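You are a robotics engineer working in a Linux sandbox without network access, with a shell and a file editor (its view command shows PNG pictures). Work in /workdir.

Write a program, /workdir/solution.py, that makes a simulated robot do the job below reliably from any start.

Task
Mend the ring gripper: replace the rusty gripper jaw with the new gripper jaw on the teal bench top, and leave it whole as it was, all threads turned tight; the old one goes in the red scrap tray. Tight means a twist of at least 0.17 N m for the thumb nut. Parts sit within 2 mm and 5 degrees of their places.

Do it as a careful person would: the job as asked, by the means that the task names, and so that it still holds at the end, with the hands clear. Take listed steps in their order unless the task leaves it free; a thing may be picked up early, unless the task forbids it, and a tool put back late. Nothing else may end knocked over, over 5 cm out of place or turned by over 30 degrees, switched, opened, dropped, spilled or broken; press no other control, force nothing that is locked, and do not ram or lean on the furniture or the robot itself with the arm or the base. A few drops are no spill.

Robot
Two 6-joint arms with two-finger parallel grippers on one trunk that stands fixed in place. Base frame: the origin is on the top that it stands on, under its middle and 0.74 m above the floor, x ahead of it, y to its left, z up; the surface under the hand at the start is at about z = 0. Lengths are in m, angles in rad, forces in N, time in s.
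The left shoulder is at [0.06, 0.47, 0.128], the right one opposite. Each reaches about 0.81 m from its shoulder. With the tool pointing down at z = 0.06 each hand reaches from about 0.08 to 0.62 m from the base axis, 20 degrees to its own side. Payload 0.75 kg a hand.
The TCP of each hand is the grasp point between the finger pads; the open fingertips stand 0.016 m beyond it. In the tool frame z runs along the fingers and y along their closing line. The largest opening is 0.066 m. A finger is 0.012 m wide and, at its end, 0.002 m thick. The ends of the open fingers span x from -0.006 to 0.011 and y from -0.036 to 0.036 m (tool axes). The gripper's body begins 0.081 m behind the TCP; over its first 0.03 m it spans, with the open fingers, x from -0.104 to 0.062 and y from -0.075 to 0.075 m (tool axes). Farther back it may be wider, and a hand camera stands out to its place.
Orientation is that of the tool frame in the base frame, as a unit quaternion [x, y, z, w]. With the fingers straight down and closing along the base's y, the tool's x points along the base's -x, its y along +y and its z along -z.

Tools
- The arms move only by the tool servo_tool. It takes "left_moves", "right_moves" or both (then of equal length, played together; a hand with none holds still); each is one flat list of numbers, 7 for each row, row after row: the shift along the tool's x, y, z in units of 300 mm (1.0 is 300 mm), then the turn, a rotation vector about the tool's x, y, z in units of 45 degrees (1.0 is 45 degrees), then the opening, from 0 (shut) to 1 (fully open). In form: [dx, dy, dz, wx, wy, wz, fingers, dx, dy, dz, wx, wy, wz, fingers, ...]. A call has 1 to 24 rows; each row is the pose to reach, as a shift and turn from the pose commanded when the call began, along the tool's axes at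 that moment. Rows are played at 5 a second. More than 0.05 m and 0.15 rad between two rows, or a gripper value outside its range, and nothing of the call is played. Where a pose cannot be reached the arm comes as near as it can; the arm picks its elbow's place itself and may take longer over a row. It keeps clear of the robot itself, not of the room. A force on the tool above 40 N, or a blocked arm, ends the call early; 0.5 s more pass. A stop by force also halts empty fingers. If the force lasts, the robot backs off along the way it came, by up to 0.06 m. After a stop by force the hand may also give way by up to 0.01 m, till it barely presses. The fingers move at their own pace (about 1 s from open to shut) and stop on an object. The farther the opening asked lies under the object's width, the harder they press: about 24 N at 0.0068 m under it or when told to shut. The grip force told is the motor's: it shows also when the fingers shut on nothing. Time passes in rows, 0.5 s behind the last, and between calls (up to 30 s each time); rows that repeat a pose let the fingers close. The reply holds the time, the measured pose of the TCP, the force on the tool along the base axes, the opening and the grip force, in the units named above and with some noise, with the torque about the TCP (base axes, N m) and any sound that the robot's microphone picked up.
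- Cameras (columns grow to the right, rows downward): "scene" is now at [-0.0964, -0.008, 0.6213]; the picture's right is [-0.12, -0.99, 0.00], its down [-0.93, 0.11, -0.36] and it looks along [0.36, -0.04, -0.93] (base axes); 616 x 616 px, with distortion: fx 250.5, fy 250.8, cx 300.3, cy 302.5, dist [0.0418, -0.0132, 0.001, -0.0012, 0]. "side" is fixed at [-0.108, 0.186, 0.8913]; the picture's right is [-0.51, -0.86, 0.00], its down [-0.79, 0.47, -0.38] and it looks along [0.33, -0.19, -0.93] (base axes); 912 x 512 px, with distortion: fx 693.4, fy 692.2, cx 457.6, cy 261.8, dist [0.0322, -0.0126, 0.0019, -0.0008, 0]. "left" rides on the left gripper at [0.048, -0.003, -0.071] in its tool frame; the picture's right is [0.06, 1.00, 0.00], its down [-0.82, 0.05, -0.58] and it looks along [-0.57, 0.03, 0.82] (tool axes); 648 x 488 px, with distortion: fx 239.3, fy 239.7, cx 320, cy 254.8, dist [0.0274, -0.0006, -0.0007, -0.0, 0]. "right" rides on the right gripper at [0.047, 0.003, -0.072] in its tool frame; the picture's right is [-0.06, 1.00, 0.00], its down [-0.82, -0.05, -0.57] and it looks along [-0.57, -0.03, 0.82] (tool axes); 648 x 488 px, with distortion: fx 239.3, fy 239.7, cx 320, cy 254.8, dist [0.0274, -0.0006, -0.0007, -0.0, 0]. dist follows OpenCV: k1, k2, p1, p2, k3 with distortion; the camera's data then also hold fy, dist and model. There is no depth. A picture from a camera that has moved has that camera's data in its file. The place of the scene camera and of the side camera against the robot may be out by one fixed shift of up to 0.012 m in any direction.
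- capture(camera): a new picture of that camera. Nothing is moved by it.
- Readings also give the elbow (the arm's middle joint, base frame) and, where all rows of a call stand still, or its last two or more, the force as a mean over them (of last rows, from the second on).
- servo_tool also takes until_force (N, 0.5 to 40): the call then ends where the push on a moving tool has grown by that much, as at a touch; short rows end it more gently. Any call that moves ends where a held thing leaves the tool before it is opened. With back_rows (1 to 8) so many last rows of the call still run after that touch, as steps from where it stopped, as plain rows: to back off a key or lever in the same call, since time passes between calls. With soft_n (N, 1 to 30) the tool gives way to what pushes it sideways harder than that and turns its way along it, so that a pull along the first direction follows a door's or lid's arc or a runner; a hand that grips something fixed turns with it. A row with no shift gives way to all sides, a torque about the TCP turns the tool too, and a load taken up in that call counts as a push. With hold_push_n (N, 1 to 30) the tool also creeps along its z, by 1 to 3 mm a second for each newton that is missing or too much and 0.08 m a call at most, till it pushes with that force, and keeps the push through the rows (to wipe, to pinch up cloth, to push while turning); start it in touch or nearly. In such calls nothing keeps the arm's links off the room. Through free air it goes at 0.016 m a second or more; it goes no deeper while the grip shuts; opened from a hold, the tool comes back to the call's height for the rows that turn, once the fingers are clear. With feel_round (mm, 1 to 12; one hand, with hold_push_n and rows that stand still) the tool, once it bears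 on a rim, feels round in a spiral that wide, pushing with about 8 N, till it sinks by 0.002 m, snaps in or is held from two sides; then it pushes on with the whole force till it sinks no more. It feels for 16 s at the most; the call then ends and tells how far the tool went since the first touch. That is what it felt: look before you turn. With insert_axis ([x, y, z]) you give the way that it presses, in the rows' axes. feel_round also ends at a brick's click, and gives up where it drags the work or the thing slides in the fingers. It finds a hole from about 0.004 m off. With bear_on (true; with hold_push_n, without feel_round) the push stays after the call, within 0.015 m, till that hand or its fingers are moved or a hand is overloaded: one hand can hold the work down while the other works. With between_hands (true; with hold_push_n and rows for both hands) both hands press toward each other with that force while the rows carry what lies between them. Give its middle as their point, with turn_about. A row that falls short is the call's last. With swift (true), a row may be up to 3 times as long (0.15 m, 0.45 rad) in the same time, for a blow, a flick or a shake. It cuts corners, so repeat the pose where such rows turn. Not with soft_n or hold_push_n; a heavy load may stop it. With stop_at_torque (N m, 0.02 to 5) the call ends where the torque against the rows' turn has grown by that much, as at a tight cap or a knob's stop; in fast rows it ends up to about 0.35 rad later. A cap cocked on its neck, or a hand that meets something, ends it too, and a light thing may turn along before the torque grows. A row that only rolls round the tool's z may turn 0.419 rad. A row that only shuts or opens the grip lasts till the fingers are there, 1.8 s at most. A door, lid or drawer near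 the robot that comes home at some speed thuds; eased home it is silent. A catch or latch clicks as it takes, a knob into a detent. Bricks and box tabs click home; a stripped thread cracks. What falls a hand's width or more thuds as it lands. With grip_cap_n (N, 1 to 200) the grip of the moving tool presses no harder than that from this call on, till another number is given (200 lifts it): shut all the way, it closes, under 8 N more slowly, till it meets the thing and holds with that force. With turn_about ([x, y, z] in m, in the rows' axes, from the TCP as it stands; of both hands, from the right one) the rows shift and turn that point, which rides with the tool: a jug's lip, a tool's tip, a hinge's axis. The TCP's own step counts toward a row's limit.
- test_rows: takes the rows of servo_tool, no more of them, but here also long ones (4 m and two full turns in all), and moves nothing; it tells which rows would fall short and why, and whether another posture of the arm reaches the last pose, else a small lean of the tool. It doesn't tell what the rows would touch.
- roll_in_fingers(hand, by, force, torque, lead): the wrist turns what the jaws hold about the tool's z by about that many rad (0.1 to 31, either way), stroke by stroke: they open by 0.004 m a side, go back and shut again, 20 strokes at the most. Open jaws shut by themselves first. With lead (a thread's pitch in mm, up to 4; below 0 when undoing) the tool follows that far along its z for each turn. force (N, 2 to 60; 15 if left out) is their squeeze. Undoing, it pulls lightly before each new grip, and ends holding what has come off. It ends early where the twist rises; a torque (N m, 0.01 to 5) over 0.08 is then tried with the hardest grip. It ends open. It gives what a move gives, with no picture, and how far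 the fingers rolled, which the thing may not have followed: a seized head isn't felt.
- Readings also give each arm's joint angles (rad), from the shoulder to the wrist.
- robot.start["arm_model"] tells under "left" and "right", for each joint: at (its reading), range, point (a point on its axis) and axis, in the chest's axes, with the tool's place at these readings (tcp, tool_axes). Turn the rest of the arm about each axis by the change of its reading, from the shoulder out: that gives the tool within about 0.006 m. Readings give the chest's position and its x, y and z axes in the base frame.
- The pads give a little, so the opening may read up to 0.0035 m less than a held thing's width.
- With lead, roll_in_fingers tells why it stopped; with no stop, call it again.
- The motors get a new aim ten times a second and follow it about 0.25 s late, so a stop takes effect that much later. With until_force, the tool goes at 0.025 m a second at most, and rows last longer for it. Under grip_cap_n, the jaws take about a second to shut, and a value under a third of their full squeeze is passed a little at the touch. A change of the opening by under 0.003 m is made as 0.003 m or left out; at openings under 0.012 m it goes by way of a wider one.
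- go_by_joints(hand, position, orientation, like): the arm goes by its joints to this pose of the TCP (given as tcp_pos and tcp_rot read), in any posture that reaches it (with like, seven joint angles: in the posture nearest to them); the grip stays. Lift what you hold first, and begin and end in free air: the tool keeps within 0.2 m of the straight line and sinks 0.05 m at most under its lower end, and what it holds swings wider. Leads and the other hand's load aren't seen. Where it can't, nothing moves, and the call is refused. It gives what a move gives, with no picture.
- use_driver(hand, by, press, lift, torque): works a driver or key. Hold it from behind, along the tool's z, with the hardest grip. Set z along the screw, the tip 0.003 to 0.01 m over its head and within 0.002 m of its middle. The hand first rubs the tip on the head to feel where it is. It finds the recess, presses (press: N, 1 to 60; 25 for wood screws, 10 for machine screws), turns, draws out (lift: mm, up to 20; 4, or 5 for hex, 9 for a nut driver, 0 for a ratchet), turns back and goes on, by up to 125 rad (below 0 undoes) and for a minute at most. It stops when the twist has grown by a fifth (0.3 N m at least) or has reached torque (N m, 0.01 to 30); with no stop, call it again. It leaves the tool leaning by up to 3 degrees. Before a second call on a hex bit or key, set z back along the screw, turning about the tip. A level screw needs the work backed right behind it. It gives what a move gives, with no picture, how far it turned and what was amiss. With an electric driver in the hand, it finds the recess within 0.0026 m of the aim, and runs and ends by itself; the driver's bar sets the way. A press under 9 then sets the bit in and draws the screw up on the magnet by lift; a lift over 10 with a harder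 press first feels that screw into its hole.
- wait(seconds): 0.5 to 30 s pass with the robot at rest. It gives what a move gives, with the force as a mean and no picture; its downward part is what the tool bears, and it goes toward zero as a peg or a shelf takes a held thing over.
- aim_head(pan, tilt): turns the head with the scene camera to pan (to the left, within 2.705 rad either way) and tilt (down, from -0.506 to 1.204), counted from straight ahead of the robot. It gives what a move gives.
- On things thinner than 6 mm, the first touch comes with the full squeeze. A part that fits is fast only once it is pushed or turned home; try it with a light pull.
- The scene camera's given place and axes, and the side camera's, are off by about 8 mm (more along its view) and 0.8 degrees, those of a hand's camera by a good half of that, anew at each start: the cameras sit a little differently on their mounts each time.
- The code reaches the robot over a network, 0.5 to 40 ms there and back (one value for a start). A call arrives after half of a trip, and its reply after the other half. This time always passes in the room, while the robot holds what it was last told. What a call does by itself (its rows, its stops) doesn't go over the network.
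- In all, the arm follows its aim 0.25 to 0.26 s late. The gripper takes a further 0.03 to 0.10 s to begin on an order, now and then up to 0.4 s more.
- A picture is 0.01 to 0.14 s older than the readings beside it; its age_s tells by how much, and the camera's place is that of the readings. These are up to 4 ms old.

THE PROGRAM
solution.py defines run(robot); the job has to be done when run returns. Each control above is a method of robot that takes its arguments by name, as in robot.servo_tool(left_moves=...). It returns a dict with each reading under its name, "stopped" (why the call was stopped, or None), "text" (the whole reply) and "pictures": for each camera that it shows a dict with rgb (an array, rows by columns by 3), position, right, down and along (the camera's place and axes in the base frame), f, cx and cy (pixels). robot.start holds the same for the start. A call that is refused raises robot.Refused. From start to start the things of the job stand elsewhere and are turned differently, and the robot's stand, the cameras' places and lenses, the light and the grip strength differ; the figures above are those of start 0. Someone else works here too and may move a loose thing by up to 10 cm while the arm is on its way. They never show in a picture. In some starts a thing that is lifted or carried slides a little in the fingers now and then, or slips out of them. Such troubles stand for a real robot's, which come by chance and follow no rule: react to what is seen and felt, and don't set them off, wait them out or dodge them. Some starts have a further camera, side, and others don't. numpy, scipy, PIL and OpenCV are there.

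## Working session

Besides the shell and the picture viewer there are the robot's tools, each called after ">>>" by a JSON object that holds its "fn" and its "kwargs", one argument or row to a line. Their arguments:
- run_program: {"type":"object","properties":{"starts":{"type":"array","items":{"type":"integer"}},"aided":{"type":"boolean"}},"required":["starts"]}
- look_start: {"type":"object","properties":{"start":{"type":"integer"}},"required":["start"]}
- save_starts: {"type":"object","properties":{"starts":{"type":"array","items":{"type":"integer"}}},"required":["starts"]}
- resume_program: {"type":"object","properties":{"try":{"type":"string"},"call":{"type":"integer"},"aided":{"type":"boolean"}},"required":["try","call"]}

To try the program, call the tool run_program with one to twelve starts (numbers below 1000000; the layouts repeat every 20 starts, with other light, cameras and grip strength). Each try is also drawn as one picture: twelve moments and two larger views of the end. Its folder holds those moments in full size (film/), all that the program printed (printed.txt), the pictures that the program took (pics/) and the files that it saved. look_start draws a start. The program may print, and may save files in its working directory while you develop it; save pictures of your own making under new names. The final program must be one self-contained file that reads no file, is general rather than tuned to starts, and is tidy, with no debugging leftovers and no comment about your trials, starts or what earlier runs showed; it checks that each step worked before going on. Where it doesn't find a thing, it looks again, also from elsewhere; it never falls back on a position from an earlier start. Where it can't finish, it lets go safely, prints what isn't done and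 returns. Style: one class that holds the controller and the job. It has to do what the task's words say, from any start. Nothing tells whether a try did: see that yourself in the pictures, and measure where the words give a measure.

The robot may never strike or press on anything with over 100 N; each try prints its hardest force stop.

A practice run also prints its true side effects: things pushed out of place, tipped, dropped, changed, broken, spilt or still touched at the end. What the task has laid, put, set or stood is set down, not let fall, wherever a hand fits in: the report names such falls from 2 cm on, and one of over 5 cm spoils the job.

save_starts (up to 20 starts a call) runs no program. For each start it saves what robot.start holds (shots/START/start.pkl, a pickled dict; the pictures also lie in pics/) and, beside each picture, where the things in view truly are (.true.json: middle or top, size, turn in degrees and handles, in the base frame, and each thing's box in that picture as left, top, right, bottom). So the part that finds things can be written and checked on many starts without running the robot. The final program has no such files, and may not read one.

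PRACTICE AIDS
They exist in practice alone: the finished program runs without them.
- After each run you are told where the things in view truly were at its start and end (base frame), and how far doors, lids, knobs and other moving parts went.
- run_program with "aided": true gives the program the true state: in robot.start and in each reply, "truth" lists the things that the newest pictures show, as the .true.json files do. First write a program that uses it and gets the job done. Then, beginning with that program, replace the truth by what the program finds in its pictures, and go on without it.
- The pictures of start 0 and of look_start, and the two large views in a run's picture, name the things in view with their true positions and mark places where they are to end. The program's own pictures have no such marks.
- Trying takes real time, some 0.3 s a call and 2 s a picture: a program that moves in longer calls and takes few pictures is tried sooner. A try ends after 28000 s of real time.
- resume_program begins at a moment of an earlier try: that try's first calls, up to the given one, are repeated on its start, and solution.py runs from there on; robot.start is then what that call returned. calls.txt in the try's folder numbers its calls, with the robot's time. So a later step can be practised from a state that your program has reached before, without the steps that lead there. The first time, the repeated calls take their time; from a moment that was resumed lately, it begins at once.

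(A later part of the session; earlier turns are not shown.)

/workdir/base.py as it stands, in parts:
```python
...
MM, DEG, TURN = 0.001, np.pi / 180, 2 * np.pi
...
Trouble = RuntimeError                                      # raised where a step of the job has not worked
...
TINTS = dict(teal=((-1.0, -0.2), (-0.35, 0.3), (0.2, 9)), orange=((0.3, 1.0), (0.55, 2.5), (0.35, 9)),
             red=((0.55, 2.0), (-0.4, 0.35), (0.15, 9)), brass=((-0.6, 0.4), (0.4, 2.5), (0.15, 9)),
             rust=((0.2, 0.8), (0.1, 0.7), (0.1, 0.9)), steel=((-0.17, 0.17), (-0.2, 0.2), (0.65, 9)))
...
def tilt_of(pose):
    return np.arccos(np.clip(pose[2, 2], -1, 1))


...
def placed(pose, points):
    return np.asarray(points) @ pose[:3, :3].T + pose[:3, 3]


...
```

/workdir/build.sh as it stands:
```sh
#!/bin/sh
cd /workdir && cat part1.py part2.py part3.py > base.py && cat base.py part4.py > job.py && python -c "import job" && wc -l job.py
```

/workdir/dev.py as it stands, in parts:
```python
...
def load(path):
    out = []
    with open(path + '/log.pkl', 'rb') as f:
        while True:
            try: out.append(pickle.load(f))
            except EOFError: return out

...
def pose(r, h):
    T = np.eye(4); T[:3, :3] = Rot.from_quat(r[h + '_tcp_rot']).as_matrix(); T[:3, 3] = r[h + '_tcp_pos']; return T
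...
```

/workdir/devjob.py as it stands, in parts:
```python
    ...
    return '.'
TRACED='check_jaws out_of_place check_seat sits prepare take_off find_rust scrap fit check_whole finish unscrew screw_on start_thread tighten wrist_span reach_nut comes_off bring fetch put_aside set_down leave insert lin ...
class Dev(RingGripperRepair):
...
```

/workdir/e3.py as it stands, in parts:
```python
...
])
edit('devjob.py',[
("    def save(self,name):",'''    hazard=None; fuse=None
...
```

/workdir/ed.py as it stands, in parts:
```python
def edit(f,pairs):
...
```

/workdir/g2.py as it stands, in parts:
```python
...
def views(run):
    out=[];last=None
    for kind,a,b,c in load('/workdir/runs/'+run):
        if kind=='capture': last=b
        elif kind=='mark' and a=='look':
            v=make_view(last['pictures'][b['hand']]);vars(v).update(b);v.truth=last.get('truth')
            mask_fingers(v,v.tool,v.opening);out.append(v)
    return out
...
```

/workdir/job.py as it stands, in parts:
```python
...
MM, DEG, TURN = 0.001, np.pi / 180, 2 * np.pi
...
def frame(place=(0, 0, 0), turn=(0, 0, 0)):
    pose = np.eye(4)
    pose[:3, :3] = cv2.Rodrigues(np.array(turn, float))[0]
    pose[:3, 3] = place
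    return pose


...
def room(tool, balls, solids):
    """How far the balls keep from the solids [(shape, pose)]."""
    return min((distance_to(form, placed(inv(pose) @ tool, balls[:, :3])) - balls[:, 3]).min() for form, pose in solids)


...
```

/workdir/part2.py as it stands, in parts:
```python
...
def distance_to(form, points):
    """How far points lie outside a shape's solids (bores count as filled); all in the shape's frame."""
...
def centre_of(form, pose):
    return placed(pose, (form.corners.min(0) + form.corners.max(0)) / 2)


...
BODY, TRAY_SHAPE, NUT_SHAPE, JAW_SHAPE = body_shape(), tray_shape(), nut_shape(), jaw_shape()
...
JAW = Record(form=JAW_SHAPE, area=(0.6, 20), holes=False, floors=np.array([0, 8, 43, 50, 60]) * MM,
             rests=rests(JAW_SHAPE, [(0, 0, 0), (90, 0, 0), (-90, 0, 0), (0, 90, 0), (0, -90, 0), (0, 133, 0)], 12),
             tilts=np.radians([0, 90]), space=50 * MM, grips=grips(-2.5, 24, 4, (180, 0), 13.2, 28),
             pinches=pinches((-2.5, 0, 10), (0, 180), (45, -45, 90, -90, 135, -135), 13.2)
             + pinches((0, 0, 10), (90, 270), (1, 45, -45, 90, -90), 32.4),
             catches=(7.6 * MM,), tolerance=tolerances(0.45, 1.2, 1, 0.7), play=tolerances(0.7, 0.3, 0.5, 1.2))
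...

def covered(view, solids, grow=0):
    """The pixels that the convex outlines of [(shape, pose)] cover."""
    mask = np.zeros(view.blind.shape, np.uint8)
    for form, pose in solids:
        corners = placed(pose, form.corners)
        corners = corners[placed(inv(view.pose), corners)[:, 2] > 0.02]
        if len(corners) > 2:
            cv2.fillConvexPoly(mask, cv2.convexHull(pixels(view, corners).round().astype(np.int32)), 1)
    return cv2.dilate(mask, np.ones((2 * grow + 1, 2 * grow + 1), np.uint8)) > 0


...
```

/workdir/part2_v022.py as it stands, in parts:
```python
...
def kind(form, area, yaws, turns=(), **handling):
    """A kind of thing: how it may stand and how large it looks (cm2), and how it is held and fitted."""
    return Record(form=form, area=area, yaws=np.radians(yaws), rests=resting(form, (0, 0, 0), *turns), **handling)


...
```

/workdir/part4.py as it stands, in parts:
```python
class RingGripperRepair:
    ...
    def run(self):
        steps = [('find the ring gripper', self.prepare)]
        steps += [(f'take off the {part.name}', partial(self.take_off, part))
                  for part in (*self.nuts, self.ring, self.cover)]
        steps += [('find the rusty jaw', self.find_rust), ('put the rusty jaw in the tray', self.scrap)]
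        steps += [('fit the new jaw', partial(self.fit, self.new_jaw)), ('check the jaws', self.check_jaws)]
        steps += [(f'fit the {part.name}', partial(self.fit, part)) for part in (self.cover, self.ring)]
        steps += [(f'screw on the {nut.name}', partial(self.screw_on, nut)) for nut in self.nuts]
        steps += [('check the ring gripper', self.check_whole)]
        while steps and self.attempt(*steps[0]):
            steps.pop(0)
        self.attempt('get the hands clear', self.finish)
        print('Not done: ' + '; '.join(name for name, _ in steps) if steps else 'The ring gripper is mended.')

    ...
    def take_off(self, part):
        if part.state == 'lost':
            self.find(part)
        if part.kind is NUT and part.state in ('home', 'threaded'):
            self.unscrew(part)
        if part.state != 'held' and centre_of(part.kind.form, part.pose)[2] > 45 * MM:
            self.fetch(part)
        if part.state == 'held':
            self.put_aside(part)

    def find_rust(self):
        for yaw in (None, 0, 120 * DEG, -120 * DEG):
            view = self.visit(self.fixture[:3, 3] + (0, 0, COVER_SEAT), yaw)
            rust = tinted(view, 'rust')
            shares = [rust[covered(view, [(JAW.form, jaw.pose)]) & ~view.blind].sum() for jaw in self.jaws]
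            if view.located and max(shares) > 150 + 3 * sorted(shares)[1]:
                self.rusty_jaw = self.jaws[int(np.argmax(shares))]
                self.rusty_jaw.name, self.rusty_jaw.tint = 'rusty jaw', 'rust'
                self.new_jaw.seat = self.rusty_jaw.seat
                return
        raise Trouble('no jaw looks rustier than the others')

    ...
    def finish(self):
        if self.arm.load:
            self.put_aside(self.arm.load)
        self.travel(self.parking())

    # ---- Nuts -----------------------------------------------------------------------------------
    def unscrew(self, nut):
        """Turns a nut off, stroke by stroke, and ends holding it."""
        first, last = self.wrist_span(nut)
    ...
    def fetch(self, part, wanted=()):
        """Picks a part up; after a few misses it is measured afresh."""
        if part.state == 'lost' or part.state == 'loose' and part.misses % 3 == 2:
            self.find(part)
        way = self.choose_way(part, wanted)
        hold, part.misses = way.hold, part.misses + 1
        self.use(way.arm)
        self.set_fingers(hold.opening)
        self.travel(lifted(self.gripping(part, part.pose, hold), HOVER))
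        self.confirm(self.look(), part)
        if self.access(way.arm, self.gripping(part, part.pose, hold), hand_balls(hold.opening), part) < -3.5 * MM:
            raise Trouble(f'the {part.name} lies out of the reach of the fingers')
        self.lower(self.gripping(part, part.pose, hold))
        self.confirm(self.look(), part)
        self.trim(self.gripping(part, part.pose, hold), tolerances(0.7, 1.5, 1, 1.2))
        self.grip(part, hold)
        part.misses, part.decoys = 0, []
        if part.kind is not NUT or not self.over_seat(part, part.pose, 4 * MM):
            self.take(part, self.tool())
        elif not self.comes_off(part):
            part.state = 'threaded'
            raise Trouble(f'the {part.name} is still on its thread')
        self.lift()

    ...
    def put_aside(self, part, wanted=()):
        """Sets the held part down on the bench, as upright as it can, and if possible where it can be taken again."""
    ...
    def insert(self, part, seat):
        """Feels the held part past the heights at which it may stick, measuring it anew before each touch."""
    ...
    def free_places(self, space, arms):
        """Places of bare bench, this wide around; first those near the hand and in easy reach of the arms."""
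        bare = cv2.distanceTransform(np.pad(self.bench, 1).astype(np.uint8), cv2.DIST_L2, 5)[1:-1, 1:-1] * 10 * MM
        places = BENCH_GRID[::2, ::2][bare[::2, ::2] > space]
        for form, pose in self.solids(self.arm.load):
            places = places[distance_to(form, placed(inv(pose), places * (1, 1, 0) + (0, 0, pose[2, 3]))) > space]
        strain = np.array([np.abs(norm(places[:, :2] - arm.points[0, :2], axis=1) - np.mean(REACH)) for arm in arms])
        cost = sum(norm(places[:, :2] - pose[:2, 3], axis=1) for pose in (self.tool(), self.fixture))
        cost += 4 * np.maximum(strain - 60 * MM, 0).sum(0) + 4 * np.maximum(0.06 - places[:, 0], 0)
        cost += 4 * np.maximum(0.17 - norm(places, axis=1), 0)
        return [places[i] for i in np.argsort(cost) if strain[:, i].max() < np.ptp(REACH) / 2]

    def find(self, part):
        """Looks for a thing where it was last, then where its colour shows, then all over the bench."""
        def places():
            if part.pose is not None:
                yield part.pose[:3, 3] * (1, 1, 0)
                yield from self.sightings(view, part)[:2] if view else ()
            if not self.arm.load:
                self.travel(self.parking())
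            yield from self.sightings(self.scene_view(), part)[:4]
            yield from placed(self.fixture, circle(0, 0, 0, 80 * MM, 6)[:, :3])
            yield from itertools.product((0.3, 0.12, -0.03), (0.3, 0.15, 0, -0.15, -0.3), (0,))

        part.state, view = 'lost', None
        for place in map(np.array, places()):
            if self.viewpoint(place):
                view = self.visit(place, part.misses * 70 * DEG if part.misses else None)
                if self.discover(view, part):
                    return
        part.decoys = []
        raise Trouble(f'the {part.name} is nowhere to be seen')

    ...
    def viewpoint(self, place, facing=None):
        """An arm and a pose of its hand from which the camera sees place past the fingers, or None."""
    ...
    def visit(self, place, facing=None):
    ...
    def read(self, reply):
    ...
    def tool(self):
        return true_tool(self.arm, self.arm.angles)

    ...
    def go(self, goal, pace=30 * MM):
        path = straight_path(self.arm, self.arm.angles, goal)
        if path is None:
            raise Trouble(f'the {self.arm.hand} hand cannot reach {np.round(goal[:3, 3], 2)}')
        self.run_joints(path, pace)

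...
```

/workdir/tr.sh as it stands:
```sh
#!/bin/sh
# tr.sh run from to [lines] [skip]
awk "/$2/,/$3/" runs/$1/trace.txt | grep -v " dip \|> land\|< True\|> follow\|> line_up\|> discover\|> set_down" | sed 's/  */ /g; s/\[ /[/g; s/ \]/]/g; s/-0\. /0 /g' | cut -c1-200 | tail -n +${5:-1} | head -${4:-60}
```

```bash
cd /workdir && ./tr.sh 044_start125 "== fit the new jaw" "== get the hands" 130 | cut -c1-220
```

```text
 385 563.5 == fit the new jaw
 385 563.5 > fit new jaw
 385 563.5 > bring new jaw .
 385 563.5 > fetch new jaw .
 385 563.5 > find new jaw
 385 563.5 > travel [240. -451.3 290.]
 387 567.2 > visit [162.8 122.2 15.] None
 387 567.2 > travel [147.4 33.5 120.5]
 389 572.2 look#44 loc=True 0.88/309 corr [-0.4 -0.2 0.4 0.1 0. 0.1]
 389 572.2 accept new jaw True 0.94/66 at [-116.4 23.8 5.6 -20.1 115.1 -114.1] true-est [0.5 -0.5 1.4] yaw -158.0 tilt 90/90
 389 572.2 TROUBLE RuntimeError('no hand gets at the new jaw')
 389 572.2 > fit new jaw
 389 572.2 > bring new jaw .
 389 572.2 > fetch new jaw .
 389 572.2 > find new jaw
 389 572.2 > visit [135.7 151.9 0.] None
 389 572.2 > travel [124.9 62.6 120.5]
 392 576.2 look#45 loc=True 0.85/138 corr [-0.2 0.1 0.1 0 0 -0.]
 392 576.2 accept new jaw True 0.75/56 [5.4 -11.7 7.5 27. -81.8 5.3] at [-111. 12.1 13.1 47.7 73.6 -56.5] true-est [-5. 11. -9.] yaw -158.0 tilt 90/83
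 392 576.2 > travel [240. -451.3 290.]
 394 587.6 > travel [154.1 118.2 75.]
 397 592.5 look#46 loc=True 0.76/366 corr [-0.5 0.1 0 0.2 0 0.1]
 397 592.5 accept new jaw False 0.81/63 [2.9 13.7 -18.4 -2.3 6.4 -2.2] at [-108.1 25.8 -5.3 44.9 77. -62.9] 
 397 592.5 accept new jaw True 0.60/65 [32.1 -6.5 2.9 -42. -93.6 -60.7] at [-79. 5.6 16.1 70.3 -55.8 -54.3] true-est [-5.2 2.7 -11.] yaw -158.0 tilt 90/85
 397 592.5 TROUBLE RuntimeError('the new jaw is not where it was')
 397 592.5 > fit new jaw
 397 592.5 > bring new jaw .
 397 592.5 > fetch new jaw .
 398 601.0 > travel [167.9 132.7 76.4]
 402 604.5 look#47 loc=True 0.77/306 corr [0 -0.3 0.3 -0.1 0. 0.1]
 402 604.5 accept new jaw False 0.58/70 [-0.7 2.7 -4.6 -2.3 14.5 2.3] at [-79.6 8.3 11.4 60.7 -43.6 -58.3] 
 402 604.5 accept new jaw False 0.49/86 [9.9 -5.6 42.7 15. -6.2 -14.6] at [-69.1 0 58.8 80.5 -65.1 -71.6] 
 402 604.5 TROUBLE RuntimeError('the new jaw is not where it was')
 402 604.5 > fit new jaw
 402 604.5 > bring new jaw .
 402 604.5 > fetch new jaw .
 402 604.5 > find new jaw
 402 604.5 > visit [173.1 133.7 0.] 2.443
 402 604.5 > travel [188.5 120.9 120.5]
 407 623.1 look#48 loc=True 0.79/425 corr [0.3 0. -0.3 0.1 0.1 -0.1]
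 407 623.1 accept new jaw False 0.53/42 [-16.1 7. -7.3 2.4 8.1 4.3] at [-95. 12.6 8.7 69. -45.5 -56.5] 
 407 623.1 > visit [154.2 136.2 15.] 2.443
 407 623.1 > travel [169.5 123.3 120.5]
 409 628.0 look#49 loc=True 0.82/362 corr [0.2 0 0.1 0.1 0.1 0.1]
 409 628.0 accept new jaw False 0.55/64 [-28.7 23.1 9.1 87.8 88.8 94.8] at [-107.6 28.6 25.2 70.2 120.1 -37.5] 
 409 628.0 > travel [240. 451.1 290.]
 412 639.4 > visit [163.1 121.5 15.] 2.443
 412 639.4 > travel [178.5 108.6 120.5]
 415 647.0 look#50 loc=True 0.80/441 corr [-0.3 0. 0.2 0 0 -0.1]
 415 647.0 accept new jaw False 0.62/63 [-30. 25.3 8.8 103.3 84.9 103.6] at [-108.9 30.9 24.9 75.9 134.6 -30.3] 
 415 647.0 > visit [332.1 127.3 0.] 2.443
 415 647.0 > travel [352. 129. 120.5]
 417 653.7 look#51 loc=True 0.83/401 corr [0. -0.2 1.1 -0.1 -0.4 0.1]
 417 653.7 accept new jaw True 0.82/64 [243.7 -19. 6.5 -38.6 -118.6 -117.4] at [164.7 -13.5 22.5 14.7 131.2 -2.] true-est [-160.3 29. 59.5] yaw 30.0 tilt 0/132
 417 653.7 TROUBLE RuntimeError('no hand gets at the new jaw')
 417 653.7 > fit new jaw
 417 653.7 > bring new jaw .
 417 653.7 > fetch new jaw .
 417 653.7 > find new jaw
 417 653.7 > visit [416.8 114.7 0.] 2.443
 417 653.7 > travel [386.9 112.1 120.5]
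 419 659.3 look#52 loc=True 0.88/400 corr [0 0.2 -0.2 0.1 0. 0.1]
 419 659.3 accept new jaw True 0.64/86 [-12.9 -83.6 2.8 -3.6 6.8 -73.9] at [151.8 -97.1 25.3 94.8 105.9 -44.3] true-est [-130.2 127.4 57.3] yaw 30.0 tilt 0/134
 419 659.3 TROUBLE RuntimeError('no hand gets at the new jaw')
 419 659.3 > fit new jaw
 419 659.3 > bring new jaw .
 419 659.3 > fetch new jaw .
 419 659.3 > find new jaw
 419 659.3 > visit [403.9 31.1 0.] 2.443
 419 659.3 > travel [374. 28.5 120.5]
 421 664.5 look#53 loc=True 0.91/130 corr [0 -0.6 -0.3 -0.1 0.2 -0.2]
 421 664.5 accept new jaw False 0.54/83 [1.7 4.7 0.9 4.8 0.6 167.6] at [153.4 -92.3 26.3 -92.8 105.7 38.6] 
 421 664.5 > visit [412.7 52. 15.] 2.443
 421 664.5 > travel [382.8 49.4 120.5]
 423 668.4 look#54 loc=True 0.88/222 corr [-0.1 -0.5 0.1 0.2 0 0.1]
 423 668.4 accept new jaw False 0.54/80 [-7.3 18.5 -16.6 -44.1 -88.9 -43.1] at [144.5 -78.6 8.7 86.4 -8.8 -9.1] 
 423 668.4 > travel [240. 451.1 290.]
 427 682.1 > visit [163.1 121.5 15.] 2.443
 427 682.1 > travel [178.5 108.6 120.5]
 430 689.7 look#55 loc=True 0.80/429 corr [0.3 1.1 0 0 0.2 -0.2]
 430 689.7 accept new jaw False 0.60/76 [-255.3 119.2 -19.2 -47.3 -19.2 22.1] at [-103.5 22.1 6.1 46.4 73.4 -49.2] 
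 430 689.7 > visit [332.1 127.3 0.] 2.443
 430 689.7 > travel [352. 129. 120.5]
 432 693.7 look#56 loc=True 0.84/398 corr [0.1 0.4 0.8 -0.1 -0.4 0.1]
 432 693.7 accept new jaw True 0.78/61 [18.2 79.8 -17. -88.6 107.1 -63.3] at [169.9 -17.2 8.4 -12. 10.5 159.2] true-est [-145. 26.6 34.1] yaw 30.0 tilt 0/11
 432 693.7 TROUBLE RuntimeError('no hand gets at the new jaw')
 432 693.7 > fit new jaw
 432 693.7 > bring new jaw .
 432 693.7 > fetch new jaw .
 432 693.7 > find new jaw
 432 693.7 > visit [422. 110.9 0.] 2.443
 432 693.7 > travel [392.2 108.3 120.5]
 434 698.0 look#57 loc=True 0.85/381 corr [-0.3 -0.1 0. 0.1 0.1 0.1]
 434 698.0 accept new jaw True 0.77/96 [-24.6 -87.7 -7.4 19.2 8.6 106.7] at [145.3 -104.9 1. 0.9 19.4 -93.3] true-est [-127.9 123.4 42.1] yaw 30.0 tilt 0/17
 434 698.0 TROUBLE RuntimeError('no hand gets at the new jaw')
 434 698.0 > fit new jaw
 434 698.0 > bring new jaw .
 434 698.0 > fetch new jaw .
 434 698.0 > find new jaw
 434 698.0 > visit [397.4 23.2 0.] 2.443
 434 698.0 > travel [374.4 42.5 120.5]
 436 703.9 look#58 loc=True 0.88/415 corr [-0.3 -0.6 -0.6 0 0.1 -0.2]
 436 703.9 accept new jaw True 0.60/88 [12.1 29. -0.2 -14.8 -10. -15.3] at [157.4 -76. 0.8 0.5 -0.7 -109.4] true-est [-135.1 88.9 41.2] yaw 30.0 tilt 0/1
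 436 703.9 TROUBLE RuntimeError('no hand gets at the new jaw')
 436 703.9 > fit new jaw
 436 703.9 > bring new jaw .
 436 703.9 > fetch new jaw .
 436 703.9 > find new jaw
 436 703.9 > visit [409.5 52.2 0.] 2.443
 436 703.9 > travel [379.6 49.6 120.5]
 438 710.4 look#59 loc=True 0.86/201 corr [0.3 -0.1 0.2 0 0 0.1]
 438 710.4 accept new jaw True 0.59/87 [-1.4 7.6 25. 129. -31.4 5.7] at [156. -68.3 25.8 107.5 93.1 -47.7] true-est [-131.2 98.8 56.5] yaw 30.0 tilt 0/133
 438 710.4 TROUBLE RuntimeError('no hand gets at the new jaw')
 438 710.4 > fit new jaw
 438 710.4 > bring new jaw .
 438 710.4 > fetch new jaw .
 438 710.4 > find new jaw
 438 710.4 > visit [408.1 59.9 0.] 2.443
 438 710.4 > travel [378.2 57.2 120.5]
 441 716.2 look#60 loc=True 0.86/269 corr [0.1 0. 0.7 0. -0.1 -0.]
 441 716.2 accept new jaw False 0.60/75 [-11.3 10.3 -26.4 -51.7 -69. -27.2] at [144.7 -58. -0.6 85.7 1.3 -17.7] 
 441 716.2 > visit [410.3 38.7 15.] 2.443
 441 716.2 > travel [380.4 36.1 120.5]
 443 721.5 look#61 loc=True 0.89/147 corr [-0.5 0.1 -1. -0.1 0.1 -0.1]
 443 721.5 accept new jaw True 0.64/56 [31.7 -47.4 -17.8 -95.4 60.3 91.] at [187.7 -115.7 8. -61.4 71.2 -83.1] true-est [-189.1 133.4 55.3] yaw 30.0 tilt 0/84
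 443 721.5 TROUBLE RuntimeError('no hand gets at the new jaw')
 443 721.5 > fit new jaw
 443 721.5 > bring new jaw .
 443 721.5 > fetch new jaw .
 443 721.5 > find new jaw
```

View /workdir/runs/044_start125/film.png

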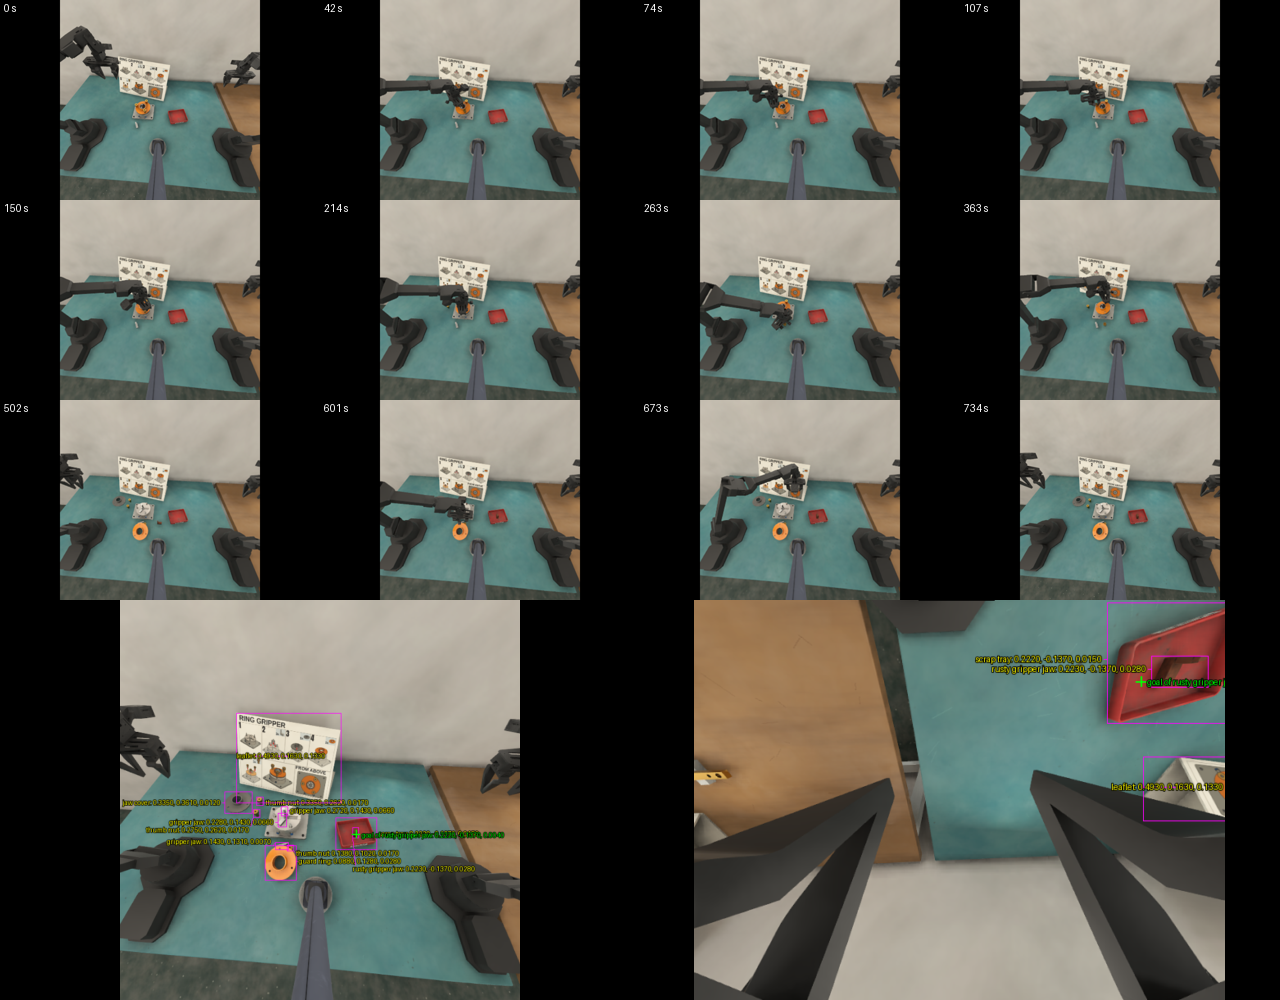

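```bash
cd /workdir && cat dev.py | head -50; ls shots | wc -l; ls runs | sed 's/_.*//' | uniq -c | tr '\n' ' '; df -h /workdir | tail -1; cat > cb.py <<'E'
import cv2,glob,sys,numpy as np
def cols(rgb):
    red, green, blue = np.moveaxis(cv2.blur(rgb, (3, 3)).astype(np.float32) + 8, -1, 0)
    return np.stack([np.log(red / green), np.log(green / blue), green], -1)
def old(C):
    b=C[(C[...,0]<-.18)&(np.abs(C[...,1])<.25)]
    return np.median(b,0) if len(b)>3000 else np.array((-.36,0,130))
def new(C):
    cool=C[(C[...,0]<-.12)&(np.abs(C[...,1])<.3)]
    if len(cool)<3000: return np.array((-.36,0,130))
    return np.median(cool[cool[:,0]<np.percentile(cool[:,0],10)+.12],0)
np.set_printoptions(suppress=True,precision=2,linewidth=200)
for run in sorted(glob.glob('runs/044_*')+glob.glob('runs/038_*')+glob.glob('runs/036_*')):
    for cam in('left','right','scene'):
        fs=sorted(glob.glob(f'{run}/pics/*_{cam}.png'))
        fs=fs[::max(1,len(fs)//10)]
        if not fs: continue
        C=[cols(cv2.imread(f)[...,::-1].copy()) for f in fs]
        o=np.array([old(c) for c in C]);n=np.array([new(c) for c in C])
        print(run[5:],cam[:1],len(fs),'old',np.percentile(o[:,0],[0,50,100]),'new',np.percentile(n[:,0],[0,50,100]),'gb',np.median(o[:,1]).round(2),np.percentile(n[:,1],[0,50,100]),'br',np.median(o[:,2]),np.median(n[:,2]))
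E
python cb.py
```

```text
"""Development helpers (logging proxy, kinematics)."""
import numpy as np, pickle, time
from scipy.spatial.transform import Rotation as Rot

class Log:
    def __init__(s, robot):
        s._r = robot; s.start = robot.start; s.Refused = robot.Refused
        s.f = open('log.pkl', 'wb'); s.n = 0; s.note = None
        pickle.dump(('start', {}, robot.start, None), s.f)
    def mark(s, kind, data):
        pickle.dump(('mark', kind, data, None), s.f); s.f.flush()
    def __getattr__(s, name):
        fn = getattr(s._r, name)
        def call(**kw):
            r = fn(**kw); s.n += 1
            pickle.dump((name, kw, r, s.note), s.f); s.f.flush()
            return r
        return call

def load(path):
    out = []
    with open(path + '/log.pkl', 'rb') as f:
        while True:
            try: out.append(pickle.load(f))
            except EOFError: return out

IDX = [0, 1, 3, 4, 5, 6]
class Kin:
    def __init__(s, start, h):
        m = start['arm_model'][h]
        s.q0 = np.array(m['at'])[IDX]; s.pt = np.array(m['point'])[IDX] + start['chest position']
        s.ax = np.array(m['axis'])[IDX]; s.ax /= np.linalg.norm(s.ax, axis=1)[:, None]
        s.T0 = np.eye(4); s.T0[:3, :3] = Rot.from_matrix(np.array(m['tool_axes']).T).as_matrix(); s.T0[:3, 3] = np.array(m['tcp']) + start['chest position']
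    def fk(s, q, jac=False):
        T = np.eye(4); A = []; P = []
        for i in range(6):
            A.append(T[:3, :3] @ s.ax[i]); P.append(T[:3, :3] @ s.pt[i] + T[:3, 3])
            E = np.eye(4); E[:3, :3] = Rot.from_rotvec(s.ax[i] * (q[i] - s.q0[i])).as_matrix(); E[:3, 3] = s.pt[i] - E[:3, :3] @ s.pt[i]
            T = T @ E
        T = T @ s.T0
        if not jac: return T
        A = np.array(A)
        return T, np.vstack([np.cross(A, T[:3, 3] - np.array(P)).T, A.T])
    def ik(s, T, q):
        q = np.array(q, float)
        for _ in range(50):
            F, J = s.fk(q, True)
            e = np.r_[T[:3, 3] - F[:3, 3], Rot.from_matrix(T[:3, :3] @ F[:3, :3].T).as_rotvec()]
            d = np.linalg.solve(J.T @ J + 1e-6 * np.eye(6), J.T @ e)
            q += d * min(1, 0.3 / max(1e-9, np.abs(d).max()))
20
      1 002       1 003       3 004       1 005       1 006       1 007       1 008       1 009       1 010       1 011       1 012       1 013       1 014       8 015       2 016       2 017       2 018       1 019       1 020       4 021      12 022       8 023      11 024      12 025       1 026       1 027       1 028      12 029       1 030       1 031       1 032       1 033       1 034       1 035       1 036       1 037      12 038       1 039       1 040       1 041       1 042       1 043      12 044       1 x024 /dev/vda        252G   19G   63G  24% /
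036_start107 l 11 old [-0.33 -0.31 -0.3 ] new [-0.33 -0.31 -0.3 ] gb 0.04 [0.03 0.04 0.04] br 140.0 140.0
038_start112 l 10 old [-0.31 -0.29 -0.27] new [-0.31 -0.29 -0.27] gb 0.06 [0.05 0.06 0.06] br 129.5 129.5
038_start112 r 11 old [-0.29 -0.27 -0.25] new [-0.29 -0.27 -0.25] gb 0.05 [0.04 0.05 0.05] br 134.0 134.0
038_start112 s 3 old [-0.33 -0.32 -0.32] new [-0.33 -0.33 -0.32] gb 0.07 [0.07 0.07 0.07] br 132.0 132.0
038_start113 l 11 old [-0.38 -0.35 -0.33] new [-0.38 -0.35 -0.33] gb -0.04 [-0.04 -0.04 -0.03] br 145.0 146.0
038_start113 r 12 old [-0.32 -0.3  -0.27] new [-0.32 -0.3  -0.27] gb -0.01 [-0.02 -0.02 -0.01] br 136.0 136.0
038_start113 s 3 old [-0.41 -0.41 -0.41] new [-0.41 -0.41 -0.41] gb -0.04 [-0.04 -0.04 -0.04] br 140.0 141.0
038_start114 l 18 old [-0.38 -0.36 -0.34] new [-0.38 -0.36 -0.34] gb -0.01 [-0.02 -0.01  0.  ] br 107.5 108.0
038_start114 r 11 old [-0.36 -0.34 -0.33] new [-0.36 -0.34 -0.33] gb 0.0 [-0.01  0.    0.  ] br 150.0 150.0
038_start114 s 3 old [-0.38 -0.38 -0.38] new [-0.38 -0.38 -0.38] gb -0.01 [-0.01 -0.01 -0.01] br 142.0 142.0
038_start115 l 10 old [-0.38 -0.36 -0.35] new [-0.38 -0.36 -0.35] gb -0.01 [-0.01 -0.01  0.  ] br 123.0 123.5
038_start115 r 11 old [-0.39 -0.35 -0.33] new [-0.39 -0.35 -0.33] gb 0.01 [0.   0.01 0.01] br 150.0 152.0
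038_start115 s 3 old [-0.4  -0.4  -0.39] new [-0.4 -0.4 -0.4] gb -0.02 [-0.02 -0.02 -0.02] br 146.0 146.0
038_start116 l 10 old [-0.38 -0.35 -0.34] new [-0.38 -0.35 -0.34] gb 0.0 [0.   0.   0.01] br 148.0 148.0
038_start116 r 11 old [-0.36 -0.33 -0.32] new [-0.36 -0.33 -0.32] gb -0.01 [-0.01 -0.01  0.  ] br 158.0 158.0
038_start116 s 3 old [-0.38 -0.38 -0.38] new [-0.38 -0.38 -0.38] gb 0.0 [0. 0. 0.] br 149.0 149.0
038_start117 l 11 old [-0.41 -0.37 -0.36] new [-0.41 -0.37 -0.36] gb -0.08 [-0.08 -0.08 -0.07] br 140.0 139.0
038_start117 r 11 old [-0.43 -0.39 -0.38] new [-0.43 -0.39 -0.38] gb -0.09 [-0.09 -0.09 -0.09] br 131.0 131.0
038_start117 s 3 old [-0.42 -0.41 -0.41] new [-0.42 -0.42 -0.42] gb -0.08 [-0.08 -0.08 -0.08] br 157.0 158.0
038_start118 l 11 old [-0.35 -0.33 -0.32] new [-0.35 -0.33 -0.32] gb 0.0 [0.   0.   0.01] br 120.0 120.0
038_start118 r 11 old [-0.32 -0.31 -0.29] new [-0.33 -0.31 -0.29] gb 0.0 [0.   0.   0.01] br 113.0 113.0
038_start118 s 3 old [-0.36 -0.36 -0.36] new [-0.36 -0.36 -0.36] gb 0.0 [0. 0. 0.] br 136.0 136.0
038_start119 l 11 old [-0.35 -0.34 -0.32] new [-0.35 -0.34 -0.32] gb -0.03 [-0.04 -0.03 -0.03] br 130.0 131.0
038_start119 r 11 old [-0.39 -0.37 -0.36] new [-0.39 -0.37 -0.36] gb -0.07 [-0.08 -0.07 -0.07] br 138.0 139.0
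038_start119 s 3 old [-0.41 -0.41 -0.41] new [-0.41 -0.41 -0.41] gb -0.07 [-0.07 -0.07 -0.07] br 141.0 142.0
038_start120 l 10 old [-0.41 -0.38 -0.37] new [-0.41 -0.39 -0.37] gb -0.03 [-0.03 -0.03 -0.02] br 113.5 114.5
038_start120 r 11 old [-0.36 -0.33 -0.32] new [-0.36 -0.33 -0.32] gb -0.01 [-0.01 -0.01  0.  ] br 116.0 117.0
038_start120 s 3 old [-0.35 -0.35 -0.35] new [-0.35 -0.35 -0.35] gb 0.02 [0.02 0.02 0.02] br 122.0 122.0
038_start121 l 11 old [-0.36 -0.33 -0.31] new [-0.36 -0.34 -0.32] gb 0.03 [0.02 0.03 0.03] br 129.0 128.0
038_start121 r 13 old [-0.34 -0.31 -0.29] new [-0.34 -0.31 -0.29] gb 0.02 [0.01 0.02 0.02] br 130.0 130.0
038_start121 s 3 old [-0.37 -0.37 -0.37] new [-0.37 -0.37 -0.37] gb 0.02 [0.02 0.02 0.02] br 128.0 128.0
038_start122 l 1 old [-0.38 -0.38 -0.38] new [-0.38 -0.38 -0.38] gb -0.02 [-0.02 -0.02 -0.02] br 133.0 133.0
038_start122 r 11 old [-0.39 -0.36 -0.35] new [-0.39 -0.36 -0.35] gb -0.02 [-0.03 -0.02 -0.02] br 122.0 122.0
038_start122 s 3 old [-0.39 -0.39 -0.39] new [-0.39 -0.39 -0.39] gb -0.01 [-0.01 -0.01 -0.01] br 132.0 133.0
038_start123 l 10 old [-0.38 -0.36 -0.34] new [-0.38 -0.36 -0.35] gb -0.04 [-0.05 -0.04 -0.03] br 125.0 125.5
038_start123 r 11 old [-0.38 -0.35 -0.34] new [-0.38 -0.35 -0.34] gb -0.03 [-0.04 -0.03 -0.03] br 132.0 132.0
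038_start123 s 3 old [-0.43 -0.43 -0.43] new [-0.43 -0.43 -0.43] gb -0.06 [-0.06 -0.06 -0.06] br 141.0 142.0
044_start124 l 11 old [-0.28 -0.26 -0.24] new [-0.28 -0.26 -0.24] gb 0.06 [0.06 0.06 0.06] br 123.0 123.0
044_start124 r 12 old [-0.32 -0.29 -0.28] new [-0.33 -0.29 -0.28] gb 0.03 [0.02 0.03 0.03] br 114.0 114.0
044_start124 s 3 old [-0.33 -0.33 -0.32] new [-0.33 -0.33 -0.33] gb 0.03 [0.03 0.03 0.03] br 124.0 124.0
044_start125 l 11 old [-0.33 -0.32 -0.31] new [-0.33 -0.32 -0.31] gb 0.03 [0.03 0.03 0.03] br 151.0 152.0
044_start125 r 13 old [-0.35 -0.31 -0.3 ] new [-0.35 -0.31 -0.3 ] gb 0.08 [0.06 0.08 0.08] br 143.0 144.0
044_start125 s 5 old [-0.36 -0.36 -0.36] new [-0.36 -0.36 -0.36] gb 0.03 [0.03 0.03 0.03] br 153.0 153.0
044_start126 l 10 old [-0.36 -0.34 -0.33] new [-0.36 -0.35 -0.33] gb 0.01 [0.   0.01 0.01] br 132.5 132.0
044_start126 r 11 old [-0.37 -0.34 -0.33] new [-0.37 -0.34 -0.34] gb 0.01 [0.   0.01 0.01] br 118.0 119.0
044_start126 s 3 old [-0.36 -0.36 -0.36] new [-0.37 -0.36 -0.36] gb 0.01 [0.01 0.01 0.01] br 116.0 117.0
044_start127 l 11 old [-0.34 -0.31 -0.31] new [-0.34 -0.31 -0.31] gb 0.02 [0.01 0.02 0.02] br 120.0 120.0
044_start127 r 11 old [-0.36 -0.32 -0.31] new [-0.36 -0.33 -0.32] gb 0.02 [0.02 0.02 0.02] br 110.0 110.0
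044_start127 s 3 old [-0.38 -0.38 -0.38] new [-0.38 -0.38 -0.38] gb 0.01 [0.01 0.01 0.01] br 105.0 105.0
044_start128 l 11 old [-0.28 -0.26 -0.23] new [-0.57 -0.55 -0.55] gb -0.12 [-0.13 -0.13 -0.13] br 115.0 125.0
044_start128 r 1 old [-0.37 -0.37 -0.37] new [-0.37 -0.37 -0.37] gb 0.01 [0.01 0.01 0.01] br 129.0 130.0
044_start128 s 2 old [-0.36 -0.36 -0.36] new [-0.36 -0.36 -0.36] gb 0.0 [0. 0. 0.] br 128.0 128.0
044_start129 l 10 old [-0.36 -0.34 -0.33] new [-0.36 -0.34 -0.33] gb -0.02 [-0.02 -0.02 -0.02] br 120.0 121.0
044_start129 r 11 old [-0.33 -0.31 -0.3 ] new [-0.33 -0.31 -0.3 ] gb 0.01 [0.01 0.01 0.01] br 120.0 121.0
044_start129 s 3 old [-0.4 -0.4 -0.4] new [-0.4 -0.4 -0.4] gb -0.04 [-0.04 -0.04 -0.04] br 129.0 130.0
044_start130 l 11 old [-0.36 -0.35 -0.33] new [-0.37 -0.35 -0.33] gb -0.03 [-0.04 -0.03 -0.03] br 146.0 146.0
044_start130 r 12 old [-0.38 -0.36 -0.35] new [-0.39 -0.37 -0.35] gb -0.04 [-0.04 -0.04 -0.03] br 139.5 140.0
044_start130 s 3 old [-0.42 -0.42 -0.42] new [-0.43 -0.43 -0.43] gb -0.06 [-0.06 -0.06 -0.06] br 163.0 164.0
044_start131 l 11 old [-0.37 -0.35 -0.34] new [-0.37 -0.35 -0.34] gb -0.09 [-0.09 -0.09 -0.08] br 121.0 122.0
044_start131 r 11 old [-0.4  -0.38 -0.37] new [-0.4  -0.38 -0.37] gb -0.09 [-0.09 -0.09 -0.08] br 118.0 119.0
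044_start131 s 3 old [-0.42 -0.42 -0.42] new [-0.42 -0.42 -0.42] gb -0.09 [-0.09 -0.09 -0.09] br 111.0 112.0
044_start132 l 11 old [-0.37 -0.35 -0.33] new [-0.38 -0.35 -0.33] gb -0.02 [-0.03 -0.02 -0.02] br 142.0 141.0
044_start132 r 11 old [-0.36 -0.33 -0.32] new [-0.36 -0.33 -0.32] gb 0.0 [0.   0.   0.01] br 141.0 141.0
044_start132 s 3 old [-0.39 -0.39 -0.39] new [-0.39 -0.39 -0.39] gb 0.0 [-0.01 -0.01 -0.01] br 136.0 136.0
044_start133 l 10 old [-0.37 -0.35 -0.34] new [-0.37 -0.35 -0.34] gb -0.04 [-0.04 -0.04 -0.04] br 143.0 143.0
044_start133 r 10 old [-0.37 -0.34 -0.33] new [-0.37 -0.34 -0.33] gb -0.01 [-0.02 -0.01 -0.01] br 146.0 146.0
044_start133 s 3 old [-0.37 -0.37 -0.37] new [-0.37 -0.37 -0.37] gb -0.01 [-0.01 -0.01 -0.01] br 142.0 142.0
044_start134 l 14 old [-0.24 -0.21 -0.21] new [-0.24 -0.21 -0.2 ] gb 0.05 [0.04 0.05 0.06] br 111.5 111.0
044_start134 r 11 old [-0.32 -0.3  -0.28] new [-0.32 -0.3  -0.28] gb 0.01 [0.   0.01 0.01] br 118.0 118.0
044_start134 s 3 old [-0.33 -0.33 -0.33] new [-0.33 -0.33 -0.33] gb 0.0 [0. 0. 0.] br 128.0 129.0
044_start135 l 11 old [-0.34 -0.32 -0.32] new [-0.34 -0.32 -0.32] gb 0.0 [-0.01  0.    0.  ] br 111.0 111.0
044_start135 r 11 old [-0.4  -0.34 -0.33] new [-0.4  -0.35 -0.33] gb -0.02 [-0.03 -0.02 -0.02] br 110.0 110.0
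044_start135 s 3 old [-0.35 -0.34 -0.34] new [-0.35 -0.35 -0.35] gb 0.0 [0. 0. 0.] br 115.0 115.0
```

```bash
cd /workdir && cat ed.py; cp job.py job_v044.py; for i in 1 2 3 4; do cp part$i.py part${i}_v044.py; done; grep -n "def tinted\|def find_rust\|def take_off\|def fetch\|def choose_way\|def free_places\|def find(\|def may_be\|def run(\|def prepare" part?.py; python - <<'E'
from g2 import *
import pickle
n,st,kinds=pickle.load(open('runs/044_start125/ck_385.pkl','rb'))
F=st['furniture'];print([p[:3,3] for f,p in F])
for p in [(164.7,-13.5,22.5),(151.8,-97.1,25.3),(169.9,-17.2,8.4),(145.3,-104.9,1),(157.4,-76,.8),(156,-68.3,25.8)]:
    q=st['fixture'][:3,3]+np.array(p)*MM
    print(room(frame(q),np.zeros((1,4)),F)*1e3)
E
```

```text
def edit(f,pairs):
    p=open(f).read()
    for a,b in pairs:
        if isinstance(a,tuple):
            i=p.index(a[0]);j=p.index(a[1],i);p=p[:i]+b+p[j:]
        else:
            assert a in p,a
            p=p.replace(a,b)
    open(f,'w').write(p)
part2.py:258:def tinted(view, tint):
part4.py:24:    def run(self):
part4.py:48:    def prepare(self):
part4.py:55:    def take_off(self, part):
part4.py:65:    def find_rust(self):
part4.py:331:    def fetch(self, part, wanted=()):
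part4.py:355:    def choose_way(self, part, wanted):
part4.py:508:    def free_places(self, space, arms):
part4.py:520:    def find(self, part):
part4.py:632:    def may_be(self, view, part, pose):
part4.py:1000:def run(robot):
[array([0., 0., 0.]), array([-0.01,  0.  ,  0.09]), array([0.06, 0.47, 0.  ]), array([ 0.06, -0.47,  0.  ]), array([0.59, 0.  , 0.  ]), array([0.4 , 0.18, 0.  ])]
-14.075248122297879
-14.265724381076456
-4.346332841466377
-7.592796632343052
-1.832248739547765
-6.8470823809830135
```

```bash
cd /workdir && python - <<'E'
from ed import edit
edit('part2.py',[(('def tinted(view, tint):','def covered(view'),'''def colours_of(view):
    """Redness, yellowness and brightness of each pixel; the teal of the bench sets the picture's colour balance."""
    if view.colours is None:
        red, green, blue = np.moveaxis(cv2.blur(view.rgb, (3, 3)).astype(np.float32) + 8, -1, 0)
        colours = np.stack([np.log(red / green), np.log(green / blue), green], -1)
        plain = colours[np.abs(colours[..., 1]) < 0.3]
        teal = np.median(plain[plain[:, 0] < np.percentile(plain[:, 0], 8) + 0.12], 0)
        view.colours = (colours - (teal[0] + 0.38, teal[1] + 0.04, 0)) / (1, 1, teal[2])
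    return view.colours


def tinted(view, tint):
    low, high = np.transpose(TINTS[tint])
    return ((colours_of(view) > low) & (colours_of(view) < high)).all(-1) & ~view.blind


''')])
edit('part4.py',[
("        steps = [('find the ring gripper', self.prepare)]\n","        steps = [('find the ring gripper', self.prepare), ('find the new jaw', partial(self.find, self.new_jaw))]\n"),
("""        if part.state != 'held' and centre_of(part.kind.form, part.pose)[2] > 45 * MM:
            self.fetch(part)
""","""        propped_up = part.kind.holes and tilt_of(part.pose) > 4 * DEG
        if part.state != 'held' and (propped_up or centre_of(part.kind.form, part.pose)[2] > 45 * MM):
            self.fetch(part)
"""),
("""            rust = tinted(view, 'rust')
            shares = [rust[covered(view, [(JAW.form, jaw.pose)]) & ~view.blind].sum() for jaw in self.jaws]
            if view.located and max(shares) > 150 + 3 * sorted(shares)[1]:
                self.rusty_jaw = self.jaws[int(np.argmax(shares))]
""","""            redness = [np.median(colours_of(view)[covered(view, [(JAW.form, jaw.pose)]), 0]) for jaw in self.jaws]
            if view.located and max(redness) > sorted(redness)[1] + 0.12:
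                self.rusty_jaw = self.jaws[int(np.argmax(redness))]
"""),
("""        if part.state == 'lost' or part.state == 'loose' and part.misses % 3 == 2:
            self.find(part)
        way = self.choose_way(part, wanted)
""","""        if self.arm.load:
            self.put_aside(self.arm.load)
        if part.state == 'lost' or part.state == 'loose' and part.misses % 3 == 2:
            self.find(part)
        self.make_room(part)
        way = self.choose_way(part, wanted)
"""),
("""    def choose_way(self, part, wanted):""","""    def make_room(self, part):
        \"\"\"Moves the nearest thing aside if it leaves the hands no room at a loose part.\"\"\"
        def within_reach(one):
            return bool(self.ways(one, one.kind.grips + one.kind.pinches, [one.pose], 1 * MM))

        def distance(one):
            return room(part.pose, np.c_[part.kind.form.corners, 0 * part.kind.form.corners[:, 0]],
                        [(one.kind.form, one.pose)])

        near = [one for one in self.things if one not in (part, self.tray, self.rusty_jaw)
                and one.state == 'loose' and distance(one) < 30 * MM]
        if part.state == 'loose' and near and not within_reach(part):
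            for one in sorted(filter(within_reach, near), key=distance)[:1]:
                self.fetch(one)
                self.put_aside(one)
                part.state = 'lost'
                raise Trouble(f'the {one.name} was in the way')

    def choose_way(self, part, wanted):"""),
("""        cost += 4 * np.maximum(0.17 - norm(places, axis=1), 0)
""","""        cost += 4 * np.maximum(0.17 - norm(places, axis=1), 0)
        ways = np.linspace(self.tool()[:2, 3], places[:, :2], 10)
        cost += 0.2 * sum(norm(ways - part.pose[:2, 3], axis=2).min(0) < space
                          for part in self.things if part.state == 'loose')
"""),
('''"""Places of bare bench, this wide around; first those near the hand and in easy reach of the arms."""''','''"""Places of bare bench, this wide around; first those near by, in easy reach, and with nothing on the way."""'''),
("""        part.state, view = 'lost', None
        for place in map(np.array, places()):
            if self.viewpoint(place):
                view = self.visit(place, part.misses * 70 * DEG if part.misses else None)
""","""        part.state, view, facing = 'lost', None, part.misses * 70 * DEG or None
        for place in map(np.array, places()):
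            if self.viewpoint(place, facing):
                view = self.visit(place, facing)
"""),
("""        return corners[:, 2].min() > -7 * MM and distance_to(BODY, corners).min() > -11 * MM \\
""","""        return corners[:, 2].min() > -7 * MM and distance_to(BODY, corners).min() > -11 * MM \\
            and room(frame(centre_of(form, pose)), np.zeros((1, 4)), self.furniture) > 5 * MM \\
"""),
])
E
./build.sh; cat > rr.py <<'E'
from g2 import *
import glob,re,os
for r in sorted(glob.glob('runs/044_*')+glob.glob('runs/038_*')):
    T=open(r+'/trace.txt').read()
    m=re.search(r'> find_rust(.*?)== (True|False)',T,re.S)
    if not m: continue
    V=views(r[5:])
    for n in re.findall(r'look#(\d+)',m.group(1))[:4]:
        v=V[int(n)]
        print(r[5:],n,[np.percentile(colours_of(v)[covered(v,[(JAW.form,t[2])]),0],[35,50,65]).round(2).tolist() for t in v.things if t[0]=='jaw'])
E
python rr.py
```

```text
1748 job.py
038_start112 29 [[-0.05, -0.03, -0.03], [-0.05, -0.04, -0.04], [0.04, 0.25, 0.3]]
038_start113 29 [[-0.03, -0.03, -0.02], [-0.04, -0.03, -0.03], [0.14, 0.28, 0.32]]
038_start114 29 [[-0.04, -0.03, -0.03], [-0.04, -0.04, -0.03], [0.27, 0.31, 0.33]]
038_start115 29 [[-0.04, -0.04, -0.03], [-0.05, -0.04, -0.03], [0.15, 0.26, 0.29]]
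038_start116 31 [[-0.04, -0.04, -0.03], [-0.04, -0.04, -0.03], [0.22, 0.29, 0.31]]
038_start117 29 [[-0.03, -0.02, -0.02], [-0.03, -0.03, -0.02], [0.1, 0.27, 0.32]]
038_start118 29 [[-0.05, -0.05, -0.04], [-0.05, -0.04, -0.04], [0.16, 0.26, 0.29]]
038_start119 29 [[-0.03, -0.03, -0.02], [-0.04, -0.03, -0.02], [0.07, 0.24, 0.3]]
038_start120 29 [[-0.04, -0.04, -0.04], [-0.04, -0.04, -0.03], [0.12, 0.24, 0.29]]
038_start121 32 [[-0.05, -0.05, -0.04], [-0.05, -0.05, -0.04], [0.16, 0.27, 0.3]]
038_start122 29 [[-0.04, -0.04, -0.03], [-0.05, -0.04, -0.04], [0.25, 0.31, 0.33]]
038_start123 29 [[-0.03, -0.03, -0.02], [-0.04, -0.04, -0.03], [0.28, 0.32, 0.33]]
044_start124 29 [[-0.06, -0.05, -0.04], [-0.05, -0.05, -0.04], [0.09, 0.25, 0.29]]
044_start125 28 [[-0.06, -0.04, -0.03], [-0.05, -0.05, -0.04], [0.08, 0.25, 0.29]]
044_start126 29 [[-0.05, -0.04, -0.03], [-0.05, -0.04, -0.03], [0.09, 0.25, 0.29]]
044_start127 29 [[-0.04, -0.04, -0.03], [-0.04, -0.04, -0.04], [0.09, 0.24, 0.28]]
044_start128 30 [[-0.04, -0.03, -0.03], [-0.04, -0.03, -0.03], [0.15, 0.25, 0.28]]
044_start128 31 [[-0.05, -0.05, -0.04], [-0.05, -0.04, -0.04], [0.08, 0.25, 0.3]]
044_start128 32 [[-0.04, -0.04, -0.03], [-0.06, -0.05, -0.04], [0.17, 0.26, 0.3]]
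044_start128 33 [[-0.04, -0.04, -0.04], [-0.04, -0.04, -0.03], [0.1, 0.23, 0.28]]
044_start129 29 [[-0.04, -0.04, -0.03], [-0.05, -0.05, -0.04], [0.07, 0.24, 0.28]]
044_start130 29 [[-0.03, -0.03, -0.02], [-0.04, -0.04, -0.03], [0.09, 0.25, 0.29]]
044_start131 29 [[-0.04, -0.03, -0.03], [-0.04, -0.04, -0.03], [0.04, 0.19, 0.29]]
044_start132 29 [[-0.03, -0.03, -0.03], [-0.04, -0.04, -0.03], [0.09, 0.27, 0.31]]
044_start133 29 [[-0.03, -0.03, -0.03], [-0.05, -0.04, -0.04], [0.09, 0.27, 0.3]]
044_start134 29 [[-0.04, -0.04, -0.03], [-0.05, -0.04, -0.03], [0.29, 0.32, 0.34]]
044_start135 29 [[-0.04, -0.04, -0.04], [-0.04, -0.04, -0.03], [0.21, 0.27, 0.29]]
```

```bash
cd /workdir && python - <<'E'
from ed import edit
edit('part4.py',[(("    def make_room(self, part):","    def choose_way("),'''    def make_room(self, part):
        """Moves the nearest loose thing aside if it keeps the hands from a part."""
        def free(one):
            return self.ways(one, one.kind.grips + one.kind.pinches, [one.pose], 1 * MM)

        def distance(one):
            return distance_to(one.kind.form, placed(inv(one.pose) @ part.pose, part.kind.form.corners)).min()

        movable = [one for one in self.things if one.state == 'loose' and one.tint not in ('red', 'rust')]
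        near = [one for one in movable if one is not part and distance(one) < 30 * MM]
        if part.state == 'loose' and near and not free(part):
            for one in sorted(filter(free, near), key=distance)[:1]:
                self.fetch(one)
                self.put_aside(one)
                self.find(part)

''')])
edit('devjob.py',[("TRACED='check_jaws","TRACED='make_room check_jaws")])
E
./build.sh; cat runs/044_start125/cks.txt; cat > solution.py <<'E'
import sys; sys.path.insert(0,'/workdir')
from devjob import go
def run(robot): go(robot,resume=('044_start125',385),stop_at='fit the guard ring')
E
```

```text
1746 job.py
0 find the ring gripper
11 take off the thumb nut 1
84 take off the thumb nut 2
173 take off the thumb nut 3
247 take off the guard ring
269 take off the jaw cover
298 find the rusty jaw
301 put the rusty jaw in the tray
385 fit the new jaw
443 get the hands clear
```

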